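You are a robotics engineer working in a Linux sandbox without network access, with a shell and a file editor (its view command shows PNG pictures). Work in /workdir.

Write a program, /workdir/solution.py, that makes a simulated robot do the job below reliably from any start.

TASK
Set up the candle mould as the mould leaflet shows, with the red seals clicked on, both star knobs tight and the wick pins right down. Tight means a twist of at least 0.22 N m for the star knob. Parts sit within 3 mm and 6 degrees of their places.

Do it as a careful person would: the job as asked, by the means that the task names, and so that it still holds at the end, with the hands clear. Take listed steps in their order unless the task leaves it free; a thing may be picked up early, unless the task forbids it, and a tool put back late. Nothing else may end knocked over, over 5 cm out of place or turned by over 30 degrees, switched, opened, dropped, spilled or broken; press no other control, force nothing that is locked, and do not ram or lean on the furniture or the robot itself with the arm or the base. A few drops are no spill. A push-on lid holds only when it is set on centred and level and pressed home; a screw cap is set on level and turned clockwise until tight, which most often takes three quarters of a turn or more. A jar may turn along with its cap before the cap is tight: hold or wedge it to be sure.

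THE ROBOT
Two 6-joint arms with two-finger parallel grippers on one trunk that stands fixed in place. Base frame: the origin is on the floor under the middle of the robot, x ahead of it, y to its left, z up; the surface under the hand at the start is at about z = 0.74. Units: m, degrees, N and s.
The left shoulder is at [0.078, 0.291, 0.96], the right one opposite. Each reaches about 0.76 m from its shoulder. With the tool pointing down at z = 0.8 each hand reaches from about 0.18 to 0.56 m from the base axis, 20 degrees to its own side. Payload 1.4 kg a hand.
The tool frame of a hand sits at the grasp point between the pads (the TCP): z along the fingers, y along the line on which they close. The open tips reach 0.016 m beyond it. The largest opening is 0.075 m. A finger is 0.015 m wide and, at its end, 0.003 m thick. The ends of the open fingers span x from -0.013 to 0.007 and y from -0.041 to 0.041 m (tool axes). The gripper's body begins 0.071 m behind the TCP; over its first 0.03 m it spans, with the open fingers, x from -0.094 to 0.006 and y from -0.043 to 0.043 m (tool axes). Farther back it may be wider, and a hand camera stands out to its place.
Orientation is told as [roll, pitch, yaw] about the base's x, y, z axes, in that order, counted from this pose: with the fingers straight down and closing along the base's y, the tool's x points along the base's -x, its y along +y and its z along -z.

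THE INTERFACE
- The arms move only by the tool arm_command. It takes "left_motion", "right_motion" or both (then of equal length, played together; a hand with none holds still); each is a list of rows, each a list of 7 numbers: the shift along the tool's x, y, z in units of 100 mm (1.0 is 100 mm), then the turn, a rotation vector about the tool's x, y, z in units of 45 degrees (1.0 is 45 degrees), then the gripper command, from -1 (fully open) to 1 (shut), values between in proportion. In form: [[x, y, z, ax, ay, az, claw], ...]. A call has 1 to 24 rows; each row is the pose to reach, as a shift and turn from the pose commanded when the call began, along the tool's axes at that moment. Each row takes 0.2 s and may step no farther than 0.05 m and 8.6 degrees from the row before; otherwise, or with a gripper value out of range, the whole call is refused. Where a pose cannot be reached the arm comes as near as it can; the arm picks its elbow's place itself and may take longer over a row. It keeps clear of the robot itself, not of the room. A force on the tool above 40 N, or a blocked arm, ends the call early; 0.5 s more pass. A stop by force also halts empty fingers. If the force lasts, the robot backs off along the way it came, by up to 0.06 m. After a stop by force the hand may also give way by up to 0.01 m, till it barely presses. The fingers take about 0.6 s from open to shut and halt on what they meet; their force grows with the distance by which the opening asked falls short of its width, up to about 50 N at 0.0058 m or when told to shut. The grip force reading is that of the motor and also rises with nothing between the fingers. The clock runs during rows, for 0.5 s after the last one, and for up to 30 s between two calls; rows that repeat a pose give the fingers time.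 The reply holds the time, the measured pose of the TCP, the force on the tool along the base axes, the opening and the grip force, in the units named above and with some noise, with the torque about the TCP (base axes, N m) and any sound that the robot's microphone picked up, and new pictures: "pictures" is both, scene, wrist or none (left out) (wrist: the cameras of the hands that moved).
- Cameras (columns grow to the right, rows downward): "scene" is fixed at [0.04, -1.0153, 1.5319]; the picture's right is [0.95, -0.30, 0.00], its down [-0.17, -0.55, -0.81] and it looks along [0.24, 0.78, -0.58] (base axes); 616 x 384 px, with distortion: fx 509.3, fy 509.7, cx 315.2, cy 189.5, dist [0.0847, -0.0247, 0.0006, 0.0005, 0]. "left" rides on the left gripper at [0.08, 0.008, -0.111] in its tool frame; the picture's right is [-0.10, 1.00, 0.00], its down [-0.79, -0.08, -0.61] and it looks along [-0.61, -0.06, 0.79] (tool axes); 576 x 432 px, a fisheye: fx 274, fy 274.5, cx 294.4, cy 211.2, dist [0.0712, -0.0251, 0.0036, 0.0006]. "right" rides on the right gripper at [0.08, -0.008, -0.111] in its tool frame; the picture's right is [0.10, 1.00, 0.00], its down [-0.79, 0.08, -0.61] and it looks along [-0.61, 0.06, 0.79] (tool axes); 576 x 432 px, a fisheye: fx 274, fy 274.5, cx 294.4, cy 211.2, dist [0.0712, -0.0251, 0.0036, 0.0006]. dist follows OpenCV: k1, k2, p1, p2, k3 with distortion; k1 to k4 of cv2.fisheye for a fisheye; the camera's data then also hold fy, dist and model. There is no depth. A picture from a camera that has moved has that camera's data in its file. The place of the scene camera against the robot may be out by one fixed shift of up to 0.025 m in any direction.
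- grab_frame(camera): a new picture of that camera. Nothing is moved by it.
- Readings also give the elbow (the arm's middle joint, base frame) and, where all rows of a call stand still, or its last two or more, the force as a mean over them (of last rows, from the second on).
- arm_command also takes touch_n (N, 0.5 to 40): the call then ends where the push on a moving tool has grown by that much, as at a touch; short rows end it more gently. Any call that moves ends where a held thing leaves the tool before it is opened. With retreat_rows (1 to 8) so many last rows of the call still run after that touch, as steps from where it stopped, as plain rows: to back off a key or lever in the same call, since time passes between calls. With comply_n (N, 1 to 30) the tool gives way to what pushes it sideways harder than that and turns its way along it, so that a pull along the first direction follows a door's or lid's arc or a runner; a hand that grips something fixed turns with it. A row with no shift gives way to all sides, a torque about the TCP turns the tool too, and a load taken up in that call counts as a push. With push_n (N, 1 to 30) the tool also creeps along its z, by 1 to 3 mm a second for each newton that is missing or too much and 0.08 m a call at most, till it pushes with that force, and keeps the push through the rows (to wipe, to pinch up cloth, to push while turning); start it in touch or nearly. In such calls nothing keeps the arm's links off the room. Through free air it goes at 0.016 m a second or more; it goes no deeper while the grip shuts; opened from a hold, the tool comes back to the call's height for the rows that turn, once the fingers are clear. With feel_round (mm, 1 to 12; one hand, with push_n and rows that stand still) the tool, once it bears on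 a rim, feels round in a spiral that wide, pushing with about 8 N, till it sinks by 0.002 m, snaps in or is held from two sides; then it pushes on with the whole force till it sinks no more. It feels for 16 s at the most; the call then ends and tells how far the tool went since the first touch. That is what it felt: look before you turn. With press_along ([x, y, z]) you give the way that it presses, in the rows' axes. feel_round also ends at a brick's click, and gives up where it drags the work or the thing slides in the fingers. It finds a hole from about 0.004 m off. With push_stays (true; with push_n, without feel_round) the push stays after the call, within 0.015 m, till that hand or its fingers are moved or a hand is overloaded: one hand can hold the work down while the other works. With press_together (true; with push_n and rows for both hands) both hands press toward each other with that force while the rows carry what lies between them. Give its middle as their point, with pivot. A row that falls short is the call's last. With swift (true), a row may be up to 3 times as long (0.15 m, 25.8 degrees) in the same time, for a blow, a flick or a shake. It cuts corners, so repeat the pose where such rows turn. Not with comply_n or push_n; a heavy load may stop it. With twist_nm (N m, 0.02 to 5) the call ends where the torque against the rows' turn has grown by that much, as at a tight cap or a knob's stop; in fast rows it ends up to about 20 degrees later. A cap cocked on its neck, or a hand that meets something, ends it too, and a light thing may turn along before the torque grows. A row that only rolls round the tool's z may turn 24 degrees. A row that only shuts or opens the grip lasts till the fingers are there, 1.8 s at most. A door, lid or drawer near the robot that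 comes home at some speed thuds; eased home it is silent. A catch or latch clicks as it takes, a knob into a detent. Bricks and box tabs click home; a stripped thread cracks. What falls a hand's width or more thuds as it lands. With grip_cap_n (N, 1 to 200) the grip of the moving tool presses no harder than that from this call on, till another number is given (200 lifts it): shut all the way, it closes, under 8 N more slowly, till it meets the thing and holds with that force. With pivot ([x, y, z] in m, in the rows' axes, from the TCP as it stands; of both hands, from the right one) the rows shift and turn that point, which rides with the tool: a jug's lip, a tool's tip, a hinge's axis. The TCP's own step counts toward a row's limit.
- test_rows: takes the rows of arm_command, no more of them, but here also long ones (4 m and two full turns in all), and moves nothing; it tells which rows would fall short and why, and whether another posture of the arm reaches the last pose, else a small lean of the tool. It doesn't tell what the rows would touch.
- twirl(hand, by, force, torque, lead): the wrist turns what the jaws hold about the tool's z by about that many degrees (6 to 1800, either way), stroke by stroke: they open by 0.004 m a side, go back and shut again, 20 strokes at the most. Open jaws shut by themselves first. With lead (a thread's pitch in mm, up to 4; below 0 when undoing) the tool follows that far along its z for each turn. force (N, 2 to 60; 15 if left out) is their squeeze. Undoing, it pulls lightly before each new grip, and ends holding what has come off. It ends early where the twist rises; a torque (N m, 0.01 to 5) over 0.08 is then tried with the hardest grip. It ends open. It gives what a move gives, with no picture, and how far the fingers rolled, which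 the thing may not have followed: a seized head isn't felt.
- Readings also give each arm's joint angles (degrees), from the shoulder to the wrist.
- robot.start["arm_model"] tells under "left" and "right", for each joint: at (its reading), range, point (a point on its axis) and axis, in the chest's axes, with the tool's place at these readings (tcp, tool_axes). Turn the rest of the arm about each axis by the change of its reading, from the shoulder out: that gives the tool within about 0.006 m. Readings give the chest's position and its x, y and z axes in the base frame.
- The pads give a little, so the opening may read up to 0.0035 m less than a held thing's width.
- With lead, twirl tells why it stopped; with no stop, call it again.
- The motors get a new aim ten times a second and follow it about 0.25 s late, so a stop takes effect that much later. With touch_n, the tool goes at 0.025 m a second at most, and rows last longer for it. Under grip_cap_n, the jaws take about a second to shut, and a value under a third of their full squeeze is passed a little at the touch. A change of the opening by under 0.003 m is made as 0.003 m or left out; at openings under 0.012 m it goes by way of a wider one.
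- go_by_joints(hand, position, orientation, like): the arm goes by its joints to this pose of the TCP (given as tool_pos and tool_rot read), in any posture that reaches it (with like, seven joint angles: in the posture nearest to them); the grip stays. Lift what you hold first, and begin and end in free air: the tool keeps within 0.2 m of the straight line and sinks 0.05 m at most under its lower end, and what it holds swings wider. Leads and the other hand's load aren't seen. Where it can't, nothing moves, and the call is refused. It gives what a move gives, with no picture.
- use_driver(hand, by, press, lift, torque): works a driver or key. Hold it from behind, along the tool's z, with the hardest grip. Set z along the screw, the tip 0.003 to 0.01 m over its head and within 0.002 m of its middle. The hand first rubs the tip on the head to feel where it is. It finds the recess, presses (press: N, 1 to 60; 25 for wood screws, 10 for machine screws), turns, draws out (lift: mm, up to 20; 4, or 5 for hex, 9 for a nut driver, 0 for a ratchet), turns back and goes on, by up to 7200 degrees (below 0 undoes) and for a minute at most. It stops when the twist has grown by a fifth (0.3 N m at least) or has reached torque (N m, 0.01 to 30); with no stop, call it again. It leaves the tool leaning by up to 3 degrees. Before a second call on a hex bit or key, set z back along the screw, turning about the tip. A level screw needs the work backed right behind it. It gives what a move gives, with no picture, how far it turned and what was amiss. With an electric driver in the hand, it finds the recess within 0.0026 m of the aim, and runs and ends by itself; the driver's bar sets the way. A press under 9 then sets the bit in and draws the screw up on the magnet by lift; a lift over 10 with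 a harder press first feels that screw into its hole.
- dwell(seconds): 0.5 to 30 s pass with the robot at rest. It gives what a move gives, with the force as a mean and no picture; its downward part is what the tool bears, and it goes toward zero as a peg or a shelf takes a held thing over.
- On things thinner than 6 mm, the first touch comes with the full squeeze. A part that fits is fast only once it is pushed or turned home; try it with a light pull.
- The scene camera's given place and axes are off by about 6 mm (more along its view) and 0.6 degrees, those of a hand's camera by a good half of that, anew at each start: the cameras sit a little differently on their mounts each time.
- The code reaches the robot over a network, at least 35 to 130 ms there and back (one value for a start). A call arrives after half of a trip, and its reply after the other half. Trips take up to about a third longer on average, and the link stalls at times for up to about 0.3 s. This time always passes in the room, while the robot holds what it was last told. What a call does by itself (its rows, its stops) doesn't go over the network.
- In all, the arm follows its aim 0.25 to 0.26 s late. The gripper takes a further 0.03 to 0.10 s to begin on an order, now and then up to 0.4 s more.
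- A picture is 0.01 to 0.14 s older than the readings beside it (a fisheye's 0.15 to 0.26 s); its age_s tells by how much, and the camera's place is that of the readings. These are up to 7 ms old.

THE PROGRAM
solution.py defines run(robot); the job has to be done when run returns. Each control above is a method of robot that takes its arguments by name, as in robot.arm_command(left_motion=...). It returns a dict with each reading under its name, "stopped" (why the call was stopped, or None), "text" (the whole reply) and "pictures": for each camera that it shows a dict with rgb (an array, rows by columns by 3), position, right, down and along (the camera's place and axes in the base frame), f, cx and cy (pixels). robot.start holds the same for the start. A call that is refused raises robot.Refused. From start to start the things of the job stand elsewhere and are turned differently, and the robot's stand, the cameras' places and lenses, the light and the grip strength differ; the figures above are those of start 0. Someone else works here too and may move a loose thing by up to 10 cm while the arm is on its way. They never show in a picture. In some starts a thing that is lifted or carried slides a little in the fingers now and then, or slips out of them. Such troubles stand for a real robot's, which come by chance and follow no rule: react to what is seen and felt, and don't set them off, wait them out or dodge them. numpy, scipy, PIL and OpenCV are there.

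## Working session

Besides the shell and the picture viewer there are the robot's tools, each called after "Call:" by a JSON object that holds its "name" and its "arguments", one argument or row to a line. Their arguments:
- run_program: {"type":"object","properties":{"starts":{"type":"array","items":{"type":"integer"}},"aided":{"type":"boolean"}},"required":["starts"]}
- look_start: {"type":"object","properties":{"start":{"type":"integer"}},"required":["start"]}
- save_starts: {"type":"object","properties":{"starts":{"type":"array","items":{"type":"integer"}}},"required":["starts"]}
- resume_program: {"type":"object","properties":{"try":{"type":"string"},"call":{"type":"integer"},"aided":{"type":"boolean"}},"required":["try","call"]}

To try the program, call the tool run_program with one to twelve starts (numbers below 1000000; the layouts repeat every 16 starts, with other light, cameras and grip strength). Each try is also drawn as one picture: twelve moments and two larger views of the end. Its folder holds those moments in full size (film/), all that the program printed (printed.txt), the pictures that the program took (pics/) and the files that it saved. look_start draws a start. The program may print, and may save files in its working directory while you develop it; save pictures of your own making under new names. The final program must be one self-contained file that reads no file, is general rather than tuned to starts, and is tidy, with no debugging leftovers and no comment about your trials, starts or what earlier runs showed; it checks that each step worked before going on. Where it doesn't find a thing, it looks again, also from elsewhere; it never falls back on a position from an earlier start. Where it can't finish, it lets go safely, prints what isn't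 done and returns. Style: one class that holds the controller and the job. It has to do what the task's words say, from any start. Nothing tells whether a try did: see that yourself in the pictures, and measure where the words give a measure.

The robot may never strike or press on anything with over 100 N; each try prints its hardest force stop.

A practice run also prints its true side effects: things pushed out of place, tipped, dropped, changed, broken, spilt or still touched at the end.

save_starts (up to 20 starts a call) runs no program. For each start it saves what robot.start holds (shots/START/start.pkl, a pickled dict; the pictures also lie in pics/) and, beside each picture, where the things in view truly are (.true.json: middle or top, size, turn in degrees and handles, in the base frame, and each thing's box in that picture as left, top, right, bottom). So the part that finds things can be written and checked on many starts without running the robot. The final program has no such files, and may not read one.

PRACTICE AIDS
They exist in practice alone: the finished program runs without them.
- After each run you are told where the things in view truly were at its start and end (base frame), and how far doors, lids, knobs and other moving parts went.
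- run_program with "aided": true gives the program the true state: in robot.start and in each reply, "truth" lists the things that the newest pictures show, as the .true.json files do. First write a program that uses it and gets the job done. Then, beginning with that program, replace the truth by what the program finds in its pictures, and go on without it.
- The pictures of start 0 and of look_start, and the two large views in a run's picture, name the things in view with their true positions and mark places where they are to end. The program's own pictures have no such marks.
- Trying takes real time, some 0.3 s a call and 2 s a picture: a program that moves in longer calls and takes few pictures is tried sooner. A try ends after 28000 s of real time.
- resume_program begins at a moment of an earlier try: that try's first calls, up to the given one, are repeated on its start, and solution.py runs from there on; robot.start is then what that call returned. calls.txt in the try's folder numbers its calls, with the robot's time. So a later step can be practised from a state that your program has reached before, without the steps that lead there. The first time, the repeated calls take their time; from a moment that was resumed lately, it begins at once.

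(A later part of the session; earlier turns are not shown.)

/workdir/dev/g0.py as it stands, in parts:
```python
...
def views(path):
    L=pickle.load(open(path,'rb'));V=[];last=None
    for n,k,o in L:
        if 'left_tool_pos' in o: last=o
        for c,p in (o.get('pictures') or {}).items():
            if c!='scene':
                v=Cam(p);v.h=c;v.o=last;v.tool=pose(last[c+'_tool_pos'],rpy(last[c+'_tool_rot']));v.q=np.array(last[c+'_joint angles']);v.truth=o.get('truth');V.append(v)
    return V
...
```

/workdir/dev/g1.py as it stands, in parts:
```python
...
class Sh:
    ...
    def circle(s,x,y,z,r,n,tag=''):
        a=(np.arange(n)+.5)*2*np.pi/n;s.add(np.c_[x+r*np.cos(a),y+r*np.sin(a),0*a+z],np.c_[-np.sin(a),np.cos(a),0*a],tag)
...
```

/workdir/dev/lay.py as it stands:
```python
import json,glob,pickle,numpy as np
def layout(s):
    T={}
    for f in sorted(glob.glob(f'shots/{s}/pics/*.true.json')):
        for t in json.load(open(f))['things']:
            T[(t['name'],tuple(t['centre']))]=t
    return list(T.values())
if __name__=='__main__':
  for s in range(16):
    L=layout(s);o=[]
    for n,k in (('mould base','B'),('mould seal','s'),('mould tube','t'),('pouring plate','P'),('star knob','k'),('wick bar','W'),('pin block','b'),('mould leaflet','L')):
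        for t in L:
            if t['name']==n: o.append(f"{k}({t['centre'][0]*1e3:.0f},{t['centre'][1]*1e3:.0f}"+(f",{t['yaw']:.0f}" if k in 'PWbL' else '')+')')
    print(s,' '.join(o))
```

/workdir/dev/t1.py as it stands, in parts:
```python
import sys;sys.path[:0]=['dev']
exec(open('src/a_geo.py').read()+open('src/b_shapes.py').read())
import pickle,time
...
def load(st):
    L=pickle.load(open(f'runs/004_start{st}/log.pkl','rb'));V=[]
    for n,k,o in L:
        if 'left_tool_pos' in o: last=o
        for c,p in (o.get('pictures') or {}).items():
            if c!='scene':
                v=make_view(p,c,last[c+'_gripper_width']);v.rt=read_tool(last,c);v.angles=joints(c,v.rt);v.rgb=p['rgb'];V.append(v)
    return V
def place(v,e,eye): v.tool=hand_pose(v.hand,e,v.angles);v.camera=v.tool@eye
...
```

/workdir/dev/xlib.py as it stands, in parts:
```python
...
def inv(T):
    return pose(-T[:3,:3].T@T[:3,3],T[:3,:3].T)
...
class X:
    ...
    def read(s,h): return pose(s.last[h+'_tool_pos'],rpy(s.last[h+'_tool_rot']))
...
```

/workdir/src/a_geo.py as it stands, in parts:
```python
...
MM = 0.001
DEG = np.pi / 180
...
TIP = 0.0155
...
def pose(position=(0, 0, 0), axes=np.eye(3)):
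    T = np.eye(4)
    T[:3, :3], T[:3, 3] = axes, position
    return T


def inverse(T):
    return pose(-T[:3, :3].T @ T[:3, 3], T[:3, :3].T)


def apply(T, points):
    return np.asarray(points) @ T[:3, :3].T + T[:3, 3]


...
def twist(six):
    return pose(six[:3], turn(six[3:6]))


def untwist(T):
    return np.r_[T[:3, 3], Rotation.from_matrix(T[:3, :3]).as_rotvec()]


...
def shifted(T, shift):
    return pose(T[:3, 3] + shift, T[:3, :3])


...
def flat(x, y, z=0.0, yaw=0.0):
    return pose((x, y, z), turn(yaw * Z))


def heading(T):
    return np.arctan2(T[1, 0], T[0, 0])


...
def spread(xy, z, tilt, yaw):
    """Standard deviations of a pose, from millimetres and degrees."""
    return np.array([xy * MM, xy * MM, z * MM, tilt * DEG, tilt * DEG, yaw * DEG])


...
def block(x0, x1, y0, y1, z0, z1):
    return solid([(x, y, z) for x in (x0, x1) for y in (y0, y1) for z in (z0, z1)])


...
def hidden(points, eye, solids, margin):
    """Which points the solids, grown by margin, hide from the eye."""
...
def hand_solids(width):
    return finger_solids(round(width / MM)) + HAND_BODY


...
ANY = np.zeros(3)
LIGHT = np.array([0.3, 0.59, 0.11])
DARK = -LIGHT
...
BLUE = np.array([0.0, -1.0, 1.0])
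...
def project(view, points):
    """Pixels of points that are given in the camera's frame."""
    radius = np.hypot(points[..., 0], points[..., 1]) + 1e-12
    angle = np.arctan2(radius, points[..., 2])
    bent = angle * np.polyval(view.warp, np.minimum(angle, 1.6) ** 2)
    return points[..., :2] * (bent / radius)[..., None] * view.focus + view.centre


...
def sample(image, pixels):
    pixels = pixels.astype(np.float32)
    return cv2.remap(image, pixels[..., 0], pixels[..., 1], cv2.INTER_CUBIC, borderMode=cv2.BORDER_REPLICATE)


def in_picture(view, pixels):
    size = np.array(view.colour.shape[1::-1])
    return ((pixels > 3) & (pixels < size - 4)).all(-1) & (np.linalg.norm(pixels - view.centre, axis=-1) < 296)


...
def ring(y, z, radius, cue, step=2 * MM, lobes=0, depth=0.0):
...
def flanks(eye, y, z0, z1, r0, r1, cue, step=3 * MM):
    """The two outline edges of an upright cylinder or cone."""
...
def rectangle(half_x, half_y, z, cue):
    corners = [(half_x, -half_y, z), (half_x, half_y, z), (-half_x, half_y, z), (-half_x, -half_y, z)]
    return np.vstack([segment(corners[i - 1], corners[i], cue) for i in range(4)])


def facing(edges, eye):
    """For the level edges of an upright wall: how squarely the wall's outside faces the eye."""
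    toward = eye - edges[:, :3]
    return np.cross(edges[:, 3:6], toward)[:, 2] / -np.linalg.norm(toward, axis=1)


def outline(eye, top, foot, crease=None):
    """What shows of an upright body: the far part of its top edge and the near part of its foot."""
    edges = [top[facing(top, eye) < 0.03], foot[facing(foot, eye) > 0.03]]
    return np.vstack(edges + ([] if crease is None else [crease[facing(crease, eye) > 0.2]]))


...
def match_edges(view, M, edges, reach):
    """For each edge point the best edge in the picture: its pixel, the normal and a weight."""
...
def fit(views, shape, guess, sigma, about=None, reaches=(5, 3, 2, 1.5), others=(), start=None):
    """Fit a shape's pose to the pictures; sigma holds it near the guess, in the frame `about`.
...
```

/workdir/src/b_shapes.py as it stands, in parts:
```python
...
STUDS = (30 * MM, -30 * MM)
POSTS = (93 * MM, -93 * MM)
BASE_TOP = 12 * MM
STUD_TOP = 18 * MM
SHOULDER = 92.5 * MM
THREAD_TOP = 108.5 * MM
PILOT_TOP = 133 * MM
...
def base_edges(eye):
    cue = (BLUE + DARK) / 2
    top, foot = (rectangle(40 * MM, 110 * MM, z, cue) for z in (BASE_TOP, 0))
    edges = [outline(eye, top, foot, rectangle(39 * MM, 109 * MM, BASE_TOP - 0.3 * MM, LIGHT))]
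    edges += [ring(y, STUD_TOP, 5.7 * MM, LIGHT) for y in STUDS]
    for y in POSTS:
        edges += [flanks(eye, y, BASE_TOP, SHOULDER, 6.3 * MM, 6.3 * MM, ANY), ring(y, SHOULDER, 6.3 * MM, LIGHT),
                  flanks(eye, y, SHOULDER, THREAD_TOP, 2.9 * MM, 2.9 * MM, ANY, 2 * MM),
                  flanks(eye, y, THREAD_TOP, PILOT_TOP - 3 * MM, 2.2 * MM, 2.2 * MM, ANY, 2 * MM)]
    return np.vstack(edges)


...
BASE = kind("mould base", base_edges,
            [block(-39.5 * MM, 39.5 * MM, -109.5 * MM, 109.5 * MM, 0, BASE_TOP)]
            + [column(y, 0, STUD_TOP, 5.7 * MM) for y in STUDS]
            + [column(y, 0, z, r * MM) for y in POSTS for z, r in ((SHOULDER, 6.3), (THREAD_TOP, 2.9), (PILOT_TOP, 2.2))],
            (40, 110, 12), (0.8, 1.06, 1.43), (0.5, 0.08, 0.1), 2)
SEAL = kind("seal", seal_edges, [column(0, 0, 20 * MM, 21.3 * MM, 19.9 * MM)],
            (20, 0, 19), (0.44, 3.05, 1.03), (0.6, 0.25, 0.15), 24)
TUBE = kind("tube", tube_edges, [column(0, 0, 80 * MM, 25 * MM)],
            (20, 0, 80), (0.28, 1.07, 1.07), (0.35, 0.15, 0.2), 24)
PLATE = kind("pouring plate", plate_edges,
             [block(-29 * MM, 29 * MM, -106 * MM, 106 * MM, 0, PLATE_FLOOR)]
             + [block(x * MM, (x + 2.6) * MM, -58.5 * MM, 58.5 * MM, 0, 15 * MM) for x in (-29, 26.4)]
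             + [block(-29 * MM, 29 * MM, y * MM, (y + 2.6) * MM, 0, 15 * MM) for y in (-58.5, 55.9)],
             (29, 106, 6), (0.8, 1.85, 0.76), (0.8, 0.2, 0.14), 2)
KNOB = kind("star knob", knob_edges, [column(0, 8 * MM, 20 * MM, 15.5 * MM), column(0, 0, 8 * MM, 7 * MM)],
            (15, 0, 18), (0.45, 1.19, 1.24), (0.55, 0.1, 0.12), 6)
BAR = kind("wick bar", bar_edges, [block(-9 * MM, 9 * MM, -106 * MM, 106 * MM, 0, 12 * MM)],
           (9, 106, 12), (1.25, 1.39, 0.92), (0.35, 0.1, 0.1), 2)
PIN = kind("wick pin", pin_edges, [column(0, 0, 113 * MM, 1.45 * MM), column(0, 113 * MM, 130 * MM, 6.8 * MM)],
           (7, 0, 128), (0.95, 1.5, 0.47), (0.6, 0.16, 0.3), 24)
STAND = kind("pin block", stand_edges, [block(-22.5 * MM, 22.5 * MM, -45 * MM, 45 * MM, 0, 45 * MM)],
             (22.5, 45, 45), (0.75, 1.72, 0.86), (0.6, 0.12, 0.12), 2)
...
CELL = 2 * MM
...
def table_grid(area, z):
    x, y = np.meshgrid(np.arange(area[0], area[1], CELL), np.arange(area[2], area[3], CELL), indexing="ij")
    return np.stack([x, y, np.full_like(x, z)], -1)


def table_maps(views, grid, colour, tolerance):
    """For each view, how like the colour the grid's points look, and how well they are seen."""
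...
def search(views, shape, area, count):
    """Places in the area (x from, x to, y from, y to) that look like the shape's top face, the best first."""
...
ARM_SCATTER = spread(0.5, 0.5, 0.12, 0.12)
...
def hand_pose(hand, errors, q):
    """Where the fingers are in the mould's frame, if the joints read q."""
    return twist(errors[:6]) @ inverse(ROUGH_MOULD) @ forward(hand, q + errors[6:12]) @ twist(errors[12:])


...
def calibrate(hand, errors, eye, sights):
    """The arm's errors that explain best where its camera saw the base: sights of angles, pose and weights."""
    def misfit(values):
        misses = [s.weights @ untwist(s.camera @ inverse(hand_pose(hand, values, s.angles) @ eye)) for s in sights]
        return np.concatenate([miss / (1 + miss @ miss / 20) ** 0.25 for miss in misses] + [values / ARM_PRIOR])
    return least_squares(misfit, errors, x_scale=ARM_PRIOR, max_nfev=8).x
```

```bash
cd /workdir; cat > dev/t2.py <<'E'
# bundle: base dims + per-view poses
exec(open('dev/t1.py').read().split("if __name__")[0])
C=pickle.load(open('dev/t1.pkl','rb'))
D0=dict(top=12,hx=40,hy=110,fx=40,fy=110,cx=39,cy=109,cz=11.7,sz=18,sr=5.7,sy=30,py=93,pr=6.3,sh=92.5,shr=6.3,tr=2.9,tz=108.5,lr=2.2,lz=133)
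def arc(eye,y,z,r):
    d=eye-(0,y,z);d/=np.linalg.norm(d);a=np.cross(Z,d);a/=np.linalg.norm(a);b=np.cross(d,a);t=np.radians([50,70,90,110,130])[:,None]
    return np.c_[(0,y,z)+r*(np.cos(t)*a+np.sin(t)*b),-np.sin(t)*a+np.cos(t)*b,np.zeros((5,3))]
def rect(hx,hy,z,cue):
    e=rectangle(40*MM,110*MM,z,cue);e[:,0]*=hx/.04;e[:,1]*=hy/.11;return e
def E(eye,d):
    d={k:v*MM for k,v in d.items()};cue=(BLUE+DARK)/2;f=facing(rect(.04,.11,.006,cue),eye)
    e=[rect(d['hx'],d['hy'],d['top'],cue)[f<.03],rect(d['fx'],d['fy'],0,cue)[f>.03],rect(d['cx'],d['cy'],d['cz'],LIGHT)[f>.2]]
    for g in(1,-1):
        y=g*d['py'];e+=[ring(g*d['sy'],d['sz'],d['sr'],LIGHT,1),ring(y,d['sh'],d['shr'],LIGHT,1),flanks(eye,y,.012,.092,d['pr'],d['pr'],ANY),flanks(eye,y,.093,.1085,d['tr'],d['tr'],ANY,.002),flanks(eye,y,.109,.13,d['lr'],d['lr'],ANY,.002),arc(eye,y,d['lz']-.0022,.0022)]
    return np.vstack(e)
Vs=[]
for st in (0,4,7,9):
    VV=load(st)
    for h,V in(('right',VV[2:20]),('left',VV[25:43])):
        for v in V: place(v,*C[st,h]);v.M=inverse(v.camera);Vs.append(v)
d=dict(D0);free=[k for k in d if k not in('tz','py')]
for R in (4,2,2,1.5,1.5):
    Hs=np.eye(len(free))*2.;gs=np.array([d[k]-D0[k] for k in free])*2.;back=[];rr=[]
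    for v in Vs:
        eye=inverse(v.M)[:3,3];e=E(eye,d);tt=inverse(v.tool)@v.camera@v.M
        ok=in_picture(v,project(v,apply(v.M,e[:,:3])))&~hidden(e[:,:3],eye,BASE.solids,-.0012)&~hidden(apply(tt,e[:,:3]),apply(tt,eye),hand_solids(.075),.002)
        q,n,w=match_edges(v,v.M,e[ok],R)
        res=lambda x,dd:((project(v,apply(v.M@twist(x),E(eye,dd)[ok,:3]))-q)*n).sum(1)
        r=res(np.zeros(6),d);A=np.array([(res(1e-6*x,d)-r)/1e-6 for x in np.eye(6)]).T;B=np.array([(res(np.zeros(6),{**d,k:d[k]+1e-3})-r)/1e-3 for k in free]).T
        w=w/(1+(4*r/R)**2);Ai=np.linalg.inv(A.T@(A*w[:,None]));AB=A.T@(B*w[:,None]);Ar=A.T@(w*r)
        Hs+=B.T@(B*w[:,None])-AB.T@Ai@AB;gs+=B.T@(w*r)-AB.T@Ai@Ar;back.append((Ai,AB,Ar));rr.append(np.median(abs(r)))
    x=-np.linalg.solve(Hs,gs);d.update({k:d[k]+x[i] for i,k in enumerate(free)})
    for v,(Ai,AB,Ar) in zip(Vs,back): v.M=v.M@twist(-Ai@(Ar+AB@x))
    print(R,np.round(np.median(rr),3),' '.join(f'{k}={v:.2f}' for k,v in d.items()))
for i in range(8):
    V=Vs[18*i:18*i+18];h=V[0].hand;e,eye=C[(0,4,7,9)[i//2],h]
    S=[Record(angles=v.angles,camera=inverse(v.M),weights=np.diag(1/ARM_SCATTER)) for v in V];e=calibrate(h,e,eye,S)
    R=np.array([untwist(s.camera@inverse(hand_pose(h,e,s.angles)@eye)) for s in S])*[1e3,1e3,1e3,57,57,57];print(np.sqrt((R**2).mean(0)))
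E
python3 dev/t2.py
```

```text
4 0.505 top=9.98 hx=40.39 hy=110.27 fx=39.75 fy=109.97 cx=39.16 cy=109.22 cz=10.71 sz=16.32 sr=5.75 sy=29.98 py=93.00 pr=6.24 sh=91.18 shr=6.09 tr=2.46 tz=108.50 lr=2.09 lz=130.43
2 0.213 top=9.29 hx=40.44 hy=110.26 fx=39.82 fy=109.94 cx=39.04 cy=109.19 cz=9.84 sz=15.65 sr=5.79 sy=29.98 py=93.00 pr=6.26 sh=90.56 shr=6.14 tr=2.48 tz=108.50 lr=2.09 lz=129.67
2 0.187 top=9.08 hx=40.48 hy=110.28 fx=39.83 fy=109.91 cx=39.03 cy=109.19 cz=9.67 sz=15.51 sr=5.80 sy=29.98 py=93.00 pr=6.27 sh=90.43 shr=6.16 tr=2.49 tz=108.50 lr=2.08 lz=129.47
1.5 0.181 top=9.10 hx=40.50 hy=110.28 fx=39.83 fy=109.88 cx=39.02 cy=109.17 cz=9.65 sz=15.56 sr=5.80 sy=29.98 py=93.00 pr=6.27 sh=90.49 shr=6.17 tr=2.52 tz=108.50 lr=2.08 lz=129.62
1.5 0.177 top=9.09 hx=40.51 hy=110.28 fx=39.83 fy=109.87 cx=39.01 cy=109.17 cz=9.63 sz=15.57 sr=5.80 sy=29.98 py=93.00 pr=6.27 sh=90.50 shr=6.18 tr=2.54 tz=108.50 lr=2.08 lz=129.70
[0.82 0.81 0.64 0.13 0.17 0.1 ]
[0.51 0.78 0.73 0.18 0.18 0.13]
[0.66 0.46 0.43 0.14 0.17 0.11]
[0.95 0.74 0.86 0.09 0.15 0.14]
[0.51 0.86 0.39 0.14 0.15 0.13]
[0.57 0.81 0.51 0.1  0.18 0.16]
[0.44 0.69 0.5  0.13 0.1  0.1 ]
[0.61 0.78 0.48 0.15 0.11 0.15]
```

```bash
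cd /workdir; python3 - <<'E'
s=open('src/b_shapes.py').read()
s=s.replace('''BASE_TOP = 12 * MM
STUD_TOP = 18 * MM
SHOULDER = 92.5 * MM
THREAD_TOP = 108.5 * MM''','''BASE_TOP = 13 * MM
STUD_TOP = 18.7 * MM
SHOULDER = 93.6 * MM
THREAD_TOP = 109.5 * MM''')
s=s.replace('''    top, foot = (rectangle(40 * MM, 110 * MM, z, cue) for z in (BASE_TOP, 0))
    edges = [outline(eye, top, foot, rectangle(39 * MM, 109 * MM, BASE_TOP - 0.3 * MM, LIGHT))]
    edges += [ring(y, STUD_TOP, 5.7 * MM, LIGHT) for y in STUDS]''','''    edges = [outline(eye, rectangle(40.5 * MM, 110.3 * MM, 12.2 * MM, cue), rectangle(39.8 * MM, 109.9 * MM, 3.1 * MM, cue),
                     rectangle(39 * MM, 109.2 * MM, 12.8 * MM, LIGHT))]
    edges += [ring(y, STUD_TOP, 5.8 * MM, LIGHT) for y in STUDS]''')
s=s.replace("ring(y, SHOULDER, 6.3 * MM, LIGHT)","ring(y, SHOULDER, 6.2 * MM, LIGHT)").replace("2.9 * MM, 2.9 * MM, ANY, 2 * MM","2.6 * MM, 2.6 * MM, ANY, 2 * MM").replace("2.2 * MM, 2.2 * MM, ANY","2.1 * MM, 2.1 * MM, ANY")
s=s.replace("block(-39.5 * MM, 39.5 * MM, -109.5 * MM, 109.5 * MM, 0, BASE_TOP)","block(-39.5 * MM, 39.5 * MM, -109.5 * MM, 109.5 * MM, 3 * MM, 12.5 * MM)")
open('src/b_shapes.py','w').write(s)
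E
python3 dev/t1.py | tail -9
cat > dev/t3.py <<'E'
exec(open('dev/t1.py').read().split("if __name__")[0])
C=pickle.load(open('dev/t1.pkl','rb'))
K={'mould seal':(SEAL,2),'mould tube':(TUBE,2),'pouring plate':(PLATE,1),'star knob':(KNOB,2),'wick bar':(BAR,1),'wick pin':(PIN,2),'pin block':(STAND,1)}
for st in (0,4,7,9):
    VV=load(st);V=VV[2:11]+VV[25:34]
    for v in V: place(v,*C[st,v.hand])
    L=layout(st);B=np.array([t for t in L if t['name']=='mould base'][0]['centre'])*[1,1,0]+[0,0,.74]
    for name,(shape,n) in K.items():
        t=time.time();cs=search(V,shape,(-.3,.26,-.45,.45),n+2);o=[]
        for sc,g in cs:
            if shape is PIN: g=shifted(g,6*MM*Z)
            near=sorted(V,key=lambda v:np.linalg.norm(v.camera[:3,3]-g[:3,3]))[:9]
            f=max((fit(near,shape,g@flat(0,0,0,a*DEG),spread(4,2,.3,8),others=[(BASE.solids,np.eye(4),.001)]) for a in ((0,20,40) if shape is KNOB else (0,))),key=lambda f:f.score)
            tr=[x for x in L if x['name']==name];d=[f.pose[:3,3]+B-[*x['centre'][:2],x['foot_top_z'][0]] for x in tr]
            i=np.argmin(np.linalg.norm(d,axis=1)) if d else None
            o.append(f"[{sc:.2f} {f.score:.2f} b{f.blur:.1f} "+(f"{np.round(d[i]*1e3,1)}"+(f" y{((heading(f.pose)/DEG-tr[i]['yaw']+(90 if shape.symmetry==2 else 0))+180/shape.symmetry)%(360/shape.symmetry)-180/shape.symmetry:.1f}" if shape.symmetry<24 else '') if d and np.linalg.norm(d[i])<.02 else 'X')+']')
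        print(st,name[-5:],f'{time.time()-t:.1f}s',' '.join(o))
E
python3 dev/t3.py
```

```text
right 18 rms [0.82 0.83 0.59 0.12 0.23 0.1 ] score [0.85 0.94] blur 0.01 dq [-0.31  0.13 -0.19  3.33  0.18  1.51]
left 18 rms [0.5  0.72 0.6  0.17 0.19 0.12] score [0.84 0.9 ] blur -0.06 dq [0.27 0.19 0.41 2.45 1.24 0.36]
right 18 rms [0.68 0.49 0.56 0.15 0.16 0.11] score [0.87 0.9 ] blur 0.01 dq [ 0.26  0.57  0.49  0.09 -0.92 -1.44]
left 18 rms [1.01 0.61 0.72 0.1  0.13 0.13] score [0.87 0.91] blur 0.04 dq [-0.24 -0.24  0.79  1.01  1.84  1.99]
right 18 rms [0.54 0.84 0.36 0.13 0.12 0.14] score [0.8  0.87] blur -0.03 dq [-0.25  0.17 -0.76 -1.78 -1.61  1.78]
left 18 rms [0.61 0.81 0.47 0.1  0.16 0.15] score [0.79 0.88] blur 0.01 dq [ 0.45 -0.77  0.92  1.36 -0.13  3.54]
right 18 rms [0.44 0.7  0.48 0.15 0.09 0.11] score [0.87 0.9 ] blur -0.01 dq [-0.26  0.25  0.04 -0.42  0.76 -0.2 ]
left 18 rms [0.63 0.76 0.47 0.14 0.11 0.14] score [0.87 0.9 ] blur -0.01 dq [ 0.35  1.13 -1.13 -2.85  1.33  1.06]
3.902329444885254
0  seal 0.9s [0.89 0.89 b0.0 [-0.7 -0.5  0.4]] [0.86 0.85 b0.2 [-0.5 -0.2 -0.4]]
0  tube 1.0s [0.88 0.71 b0.1 [-0.4  0.3 -1.1]] [0.83 0.76 b0.1 [ 0.4  0.4 -0.7]] [0.40 0.10 b-0.1 X] [0.39 0.07 b0.0 X]
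0 plate 1.3s [0.58 0.79 b-0.1 [-0.7 -0.4  0.5] y0.0] [0.36 0.20 b-0.1 X] [0.33 0.26 b0.3 X]
0  knob 1.5s [0.88 0.75 b0.1 [ 0.3 -0.9 -2. ] y-1.0] [0.79 0.82 b0.1 [ 0.6 -0.4 -1.6] y-0.0] [0.55 0.37 b-0.2 X] [0.49 0.29 b-0.4 X]
0 k bar 1.3s [0.84 0.55 b0.0 [-1.1  0.4 -0.7] y0.2] [0.66 0.30 b0.0 X] [0.64 0.37 b0.1 X]
0 k pin 1.0s [0.63 0.68 b0.2 [ 1.7 -1.9 -2.6]] [0.43 0.19 b-0.2 X] [0.38 0.08 b-0.0 X] [0.38 0.67 b-0.0 [ 1.2 -0.2 -2. ]]
0 block 1.3s [0.51 0.78 b0.2 [ 1.6 -0.5 -1.9] y0.6] [0.48 0.34 b0.0 X] [0.44 0.33 b0.2 X]
4  seal 0.9s [0.86 0.87 b0.3 [-2.3 -0.6  2.5]] [0.83 0.79 b0.2 [ 0.4  0.5 -0. ]]
4  tube 1.0s [0.80 0.70 b0.0 [0.9 0.2 0.2]] [0.64 0.80 b-0.2 [ 0.1  0.3 -0.3]] [0.36 0.08 b-0.0 X] [0.32 0.10 b-0.4 X]
4 plate 1.4s [0.58 0.73 b0.2 [-0.2  0.7  1. ] y-0.2] [0.37 0.25 b0.4 X] [0.30 0.21 b0.6 X]
4  knob 1.4s [0.87 0.88 b0.1 [-0.3 -0.5 -0.1] y2.1] [0.86 0.82 b0.2 [-0.  -0.3 -0.8] y-0.2] [0.46 0.54 b0.6 X] [0.44 0.32 b-0.1 X]
4 k bar 1.2s [0.88 0.78 b0.5 [0.3 0.  1.2] y0.1] [0.68 0.50 b0.7 X] [0.66 0.41 b0.5 X]
4 k pin 0.9s [0.56 0.37 b0.3 X] [0.45 0.68 b0.2 [ 2.4 -2.  -1.6]] [0.37 0.27 b-0.0 X] [0.36 0.38 b-0.0 X]
4 block 1.2s [0.81 0.73 b0.2 [ 0.8 -0.  -0. ] y-0.0] [0.46 0.39 b-0.3 X] [0.42 0.30 b-0.1 X]
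7  seal 0.8s [0.89 0.74 b-0.0 [ 0.1 -0.8 -0.1]] [0.86 0.84 b0.4 [-2.  -1.1  3.3]]
7  tube 1.0s [0.87 0.72 b-0.0 [ 1.  -1.5 -1.2]] [0.83 0.88 b-0.0 [ 0.4 -0.3 -0.3]] [0.25 0.05 b0.0 X] [0.16 0.04 b0.1 X]
7 plate 1.2s [0.65 0.89 b-0.0 [0.5 0.2 1.1] y-0.1] [0.42 0.29 b-0.2 X] [0.39 0.34 b-0.1 X]
7  knob 1.4s [0.89 0.80 b0.2 [ 0.6  0.1 -0.8] y-2.3] [0.72 0.82 b0.3 [-0.4 -0.4  0.1] y0.8] [0.46 0.28 b0.1 X] [0.43 0.39 b0.3 X]
7 k bar 1.3s [0.88 0.92 b0.1 [ 0.2 -0.2 -0.6] y-0.0] [0.68 0.45 b0.1 X] [0.67 0.52 b0.0 X]
7 k pin 1.0s [0.54 0.70 b0.2 [ 0.2  0.3 -0.3]] [0.49 0.72 b0.1 [-0.1 -0.1 -1.1]] [0.46 0.23 b0.2 X] [0.43 0.71 b0.2 [-0.4  0.6 -0.3]]
7 block 1.2s [0.84 0.81 b0.3 X] [0.51 0.28 b-0.9 X] [0.37 0.31 b0.3 X]
9  seal 0.8s [0.89 0.85 b0.3 [-0.4  0.3  1.1]] [0.81 0.93 b0.3 [ 0.5  0.2 -0.3]]
9  tube 0.9s [0.89 0.82 b0.1 [-0.6  0.9 -0. ]] [0.89 0.87 b0.1 [-0.3 -0.2 -0. ]] [0.39 0.12 b-0.0 X] [0.37 0.11 b-0.0 X]
9 plate 1.2s [0.60 0.77 b0.0 [ 0.2 -0.3  0.5] y-0.2] [0.40 0.27 b0.7 X] [0.36 0.31 b0.6 X]
9  knob 1.3s [0.85 0.80 b0.2 [-0.4  0.2 -0.1] y-1.0] [0.67 0.85 b0.2 [ 0.2  0.1 -0.5] y1.9] [0.45 0.36 b-0.7 X] [0.34 0.53 b-0.1 X]
9 k bar 1.1s [0.91 0.91 b0.1 [ 0.6 -0.4  0.3] y-0.4] [0.69 0.54 b0.1 X] [0.69 0.51 b0.2 X]
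9 k pin 0.9s [0.57 0.64 b0.5 [-0.7  1.5 -0.8]] [0.48 0.27 b-0.0 X] [0.48 0.67 b0.3 [-1.2  0.8 -0.1]] [0.39 0.18 b-0.0 X]
9 block 1.1s [0.72 0.79 b0.2 [ 1.2  0.1 -1. ] y-0.5] [0.30 0.35 b0.1 X] [0.28 0.41 b0.0 X]
```

```bash
cd /workdir; cat > dev/t4.py <<'E'
exec(open('dev/t1.py').read().split("if __name__")[0])
C=pickle.load(open('dev/t1.pkl','rb'));tiles=[]
for st in (0,4,7,9):
    VV=load(st)
    for h,V in(('right',VV[2:10]),('left',VV[25:33])):
        e,eye=C[st,h];v=V[0];lum=np.array([x.colour[...,1] for x in V]);im=np.percentile(lum,70,axis=0)
        row=[]
        for s in(-1,1):
            u=project(v,apply(inverse(eye),[[.006,s*.039,TIP]]))[0];c=np.round(u).astype(int)
            t=cv2.resize(np.clip(im[c[1]-12:c[1]+28,c[0]-20:c[0]+20]*200,0,255).astype(np.uint8),None,fx=5,fy=5,interpolation=cv2.INTER_CUBIC);t=cv2.cvtColor(t,cv2.COLOR_GRAY2BGR)
            cv2.circle(t,tuple(np.round((u-c+[20.5,12.5])*5-.5).astype(int)),2,(0,0,255),-1)
            u=project(v,apply(inverse(twist(e[12:])@eye),[[.006,s*.039,TIP]]))[0];cv2.circle(t,tuple(np.round((u-c+[20.5,12.5])*5-.5).astype(int)),2,(0,255,0),-1);row.append(t)
        tiles.append(np.hstack(row));print(st,h,eye[:3,3]*1e3,eye[:3,2],e[12:]*[1e3,1e3,1e3,57,57,57])
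cv2.imwrite('v/a.png',np.vstack([np.hstack(tiles[i::2]) for i in range(2)]))
E
python3 dev/t4.py
```

```text
0 right [  79.37   -7.31 -110.78] [-0.61  0.06  0.79] [-1.35  2.03 -0.28  0.35  0.31 -0.07]
0 left [  80.09    8.   -109.85] [-0.61 -0.06  0.79] [ 2.49 -0.95 -4.77 -0.28  0.06  0.04]
4 right [  79.39   -8.89 -110.88] [-0.61  0.06  0.79] [-0.55  0.11 -6.28  0.19 -0.29 -0.04]
4 left [  80.59    7.42 -109.72] [-0.61 -0.06  0.79] [ 0.86  3.76 -4.29 -0.44 -0.04 -0.26]
7 right [  78.93   -8.86 -110.94] [-0.61  0.06  0.79] [-2.15  0.73 -0.94 -0.22 -0.05  0.01]
7 left [  80.5     7.13 -109.7 ] [-0.61 -0.06  0.79] [ 0.75  2.55 -5.37  0.19  0.16 -0.23]
9 right [  81.19   -9.   -110.97] [-0.61  0.06  0.79] [-1.07  0.64 -3.17 -0.24 -0.08 -0.04]
9 left [  81.03    7.66 -109.55] [-0.61 -0.06  0.79] [-3.28  1.78 -0.14  0.17 -0.08 -0.12]
```

View /workdir/v/a.png

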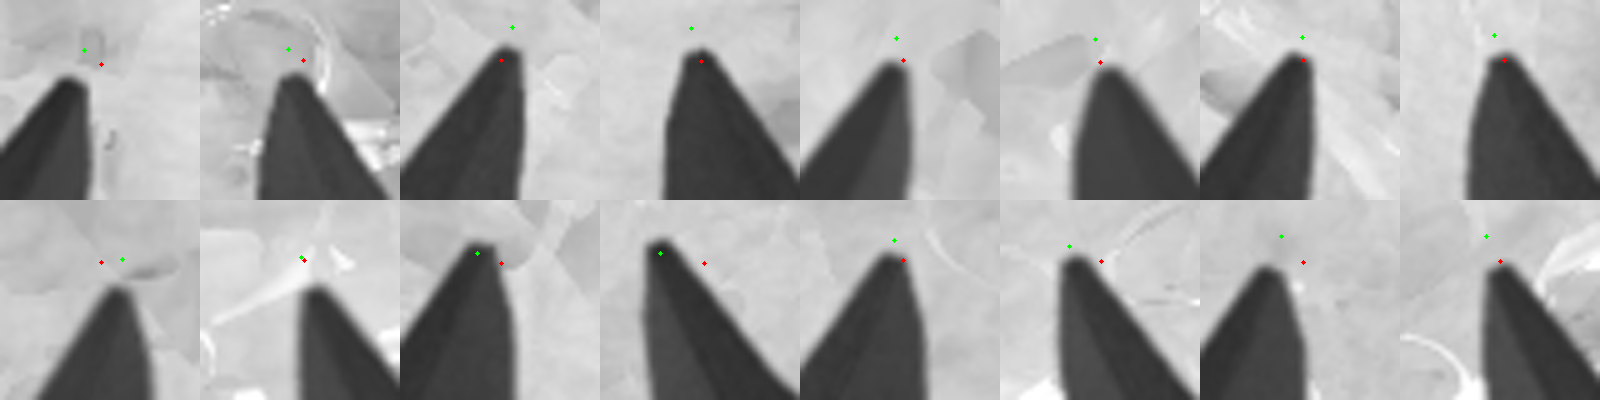

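```bash
cd /workdir; cat >> src/b_shapes.py <<'E'


def find_fingertips(views, eye):
    """The camera's true pose on the hand, from where the open fingers' tips show in its pictures."""
    light = np.percentile([view.colour[..., 1] for view in views], 70, axis=0).astype(np.float32)
    tips, pixels = np.array([(0.006, side * 0.039, TIP) for side in (-1, 1)]), []
    for expected in project(views[0], apply(inverse(eye), tips)):
        grid = expected + np.stack(np.meshgrid(np.arange(-30, 30, 0.25), np.arange(-22, 30, 0.25)), -1)
        patch = sample(light, grid)
        labels = cv2.connectedComponents(np.uint8(patch < np.percentile(patch, (3, 70)).mean()))[1]
        finger = labels == np.bincount(labels[-1], minlength=2)[1:].argmax() + 1
        top = finger.any(1).argmax()
        pixels.append((grid[top:top + 10][finger[top:top + 10]][:, 0].mean(), grid[top, 0, 1]))

    def misfit(error):
        seen = project(views[0], apply(inverse(eye @ twist(error)), tips))
        return np.r_[(seen - pixels).ravel() / 0.3, error / spread(2.5, 2.5, 0.35, 0.35)]
    return eye @ twist(least_squares(misfit, np.zeros(6), x_scale=MM).x)
E
cat > dev/t5.py <<'E'
exec(open('dev/t1.py').read().split("if __name__")[0])
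C=pickle.load(open('dev/t1.pkl','rb'));tiles=[]
for st in (0,4,7,9):
    VV=load(st)
    for h,V in(('right',VV[2:11]),('left',VV[25:34])):
        e,eye=C[st,h];a=find_fingertips(V,eye);d=a@inverse(eye);tip=np.array([0,0,.0155]);print(st,h,(apply(d,tip)-tip)*1e3,untwist(d)[3:]/DEG)
    V=VV[2:11]+VV[25:34]
    for v in V: place(v,*C[st,v.hand])
    g=table_grid((-.36,.40,-.56,.56),0);free=0
    for col,tol in(((1,1,1),(.9,.09,.12)),):
        free=np.max([l*(w>.003) for l,w in table_maps(V,g,np.log(col),np.array(tol))],0)
    im=cv2.cvtColor(np.uint8(free*255),cv2.COLOR_GRAY2BGR);bx={0:.435,4:.435,7:.485,9:.435}[st]
    for x in(.15,.2): im[int((x-bx+.36)/CELL)]=(0,0,255)
    tiles.append(im)
cv2.imwrite('v/a.png',np.vstack([np.hstack(tiles[:2]),np.hstack(tiles[2:])]))
E
python3 dev/t5.py
```

```text
0 right [-1.16  2.25  4.89] [-0.11  0.06  0.01]
0 left [ 2.76 -1.34  1.03] [0.05 0.13 0.04]
4 right [-0.5  -0.15 -1.86] [ 0.08 -0.06 -0.15]
4 left [-0.32  3.64 -4.62] [-0.21 -0.12  0.06]
7 right [-1.94  0.23  4.11] [ 0.03  0.02 -0.03]
7 left [ 0.51  2.14 -2.22] [ 0.   -0.03 -0.18]
9 right [-1.39  0.55  1.06] [-0.04 -0.03  0.03]
9 left [-3.81  1.47  6.87] [-0.01  0.01 -0.19]
```

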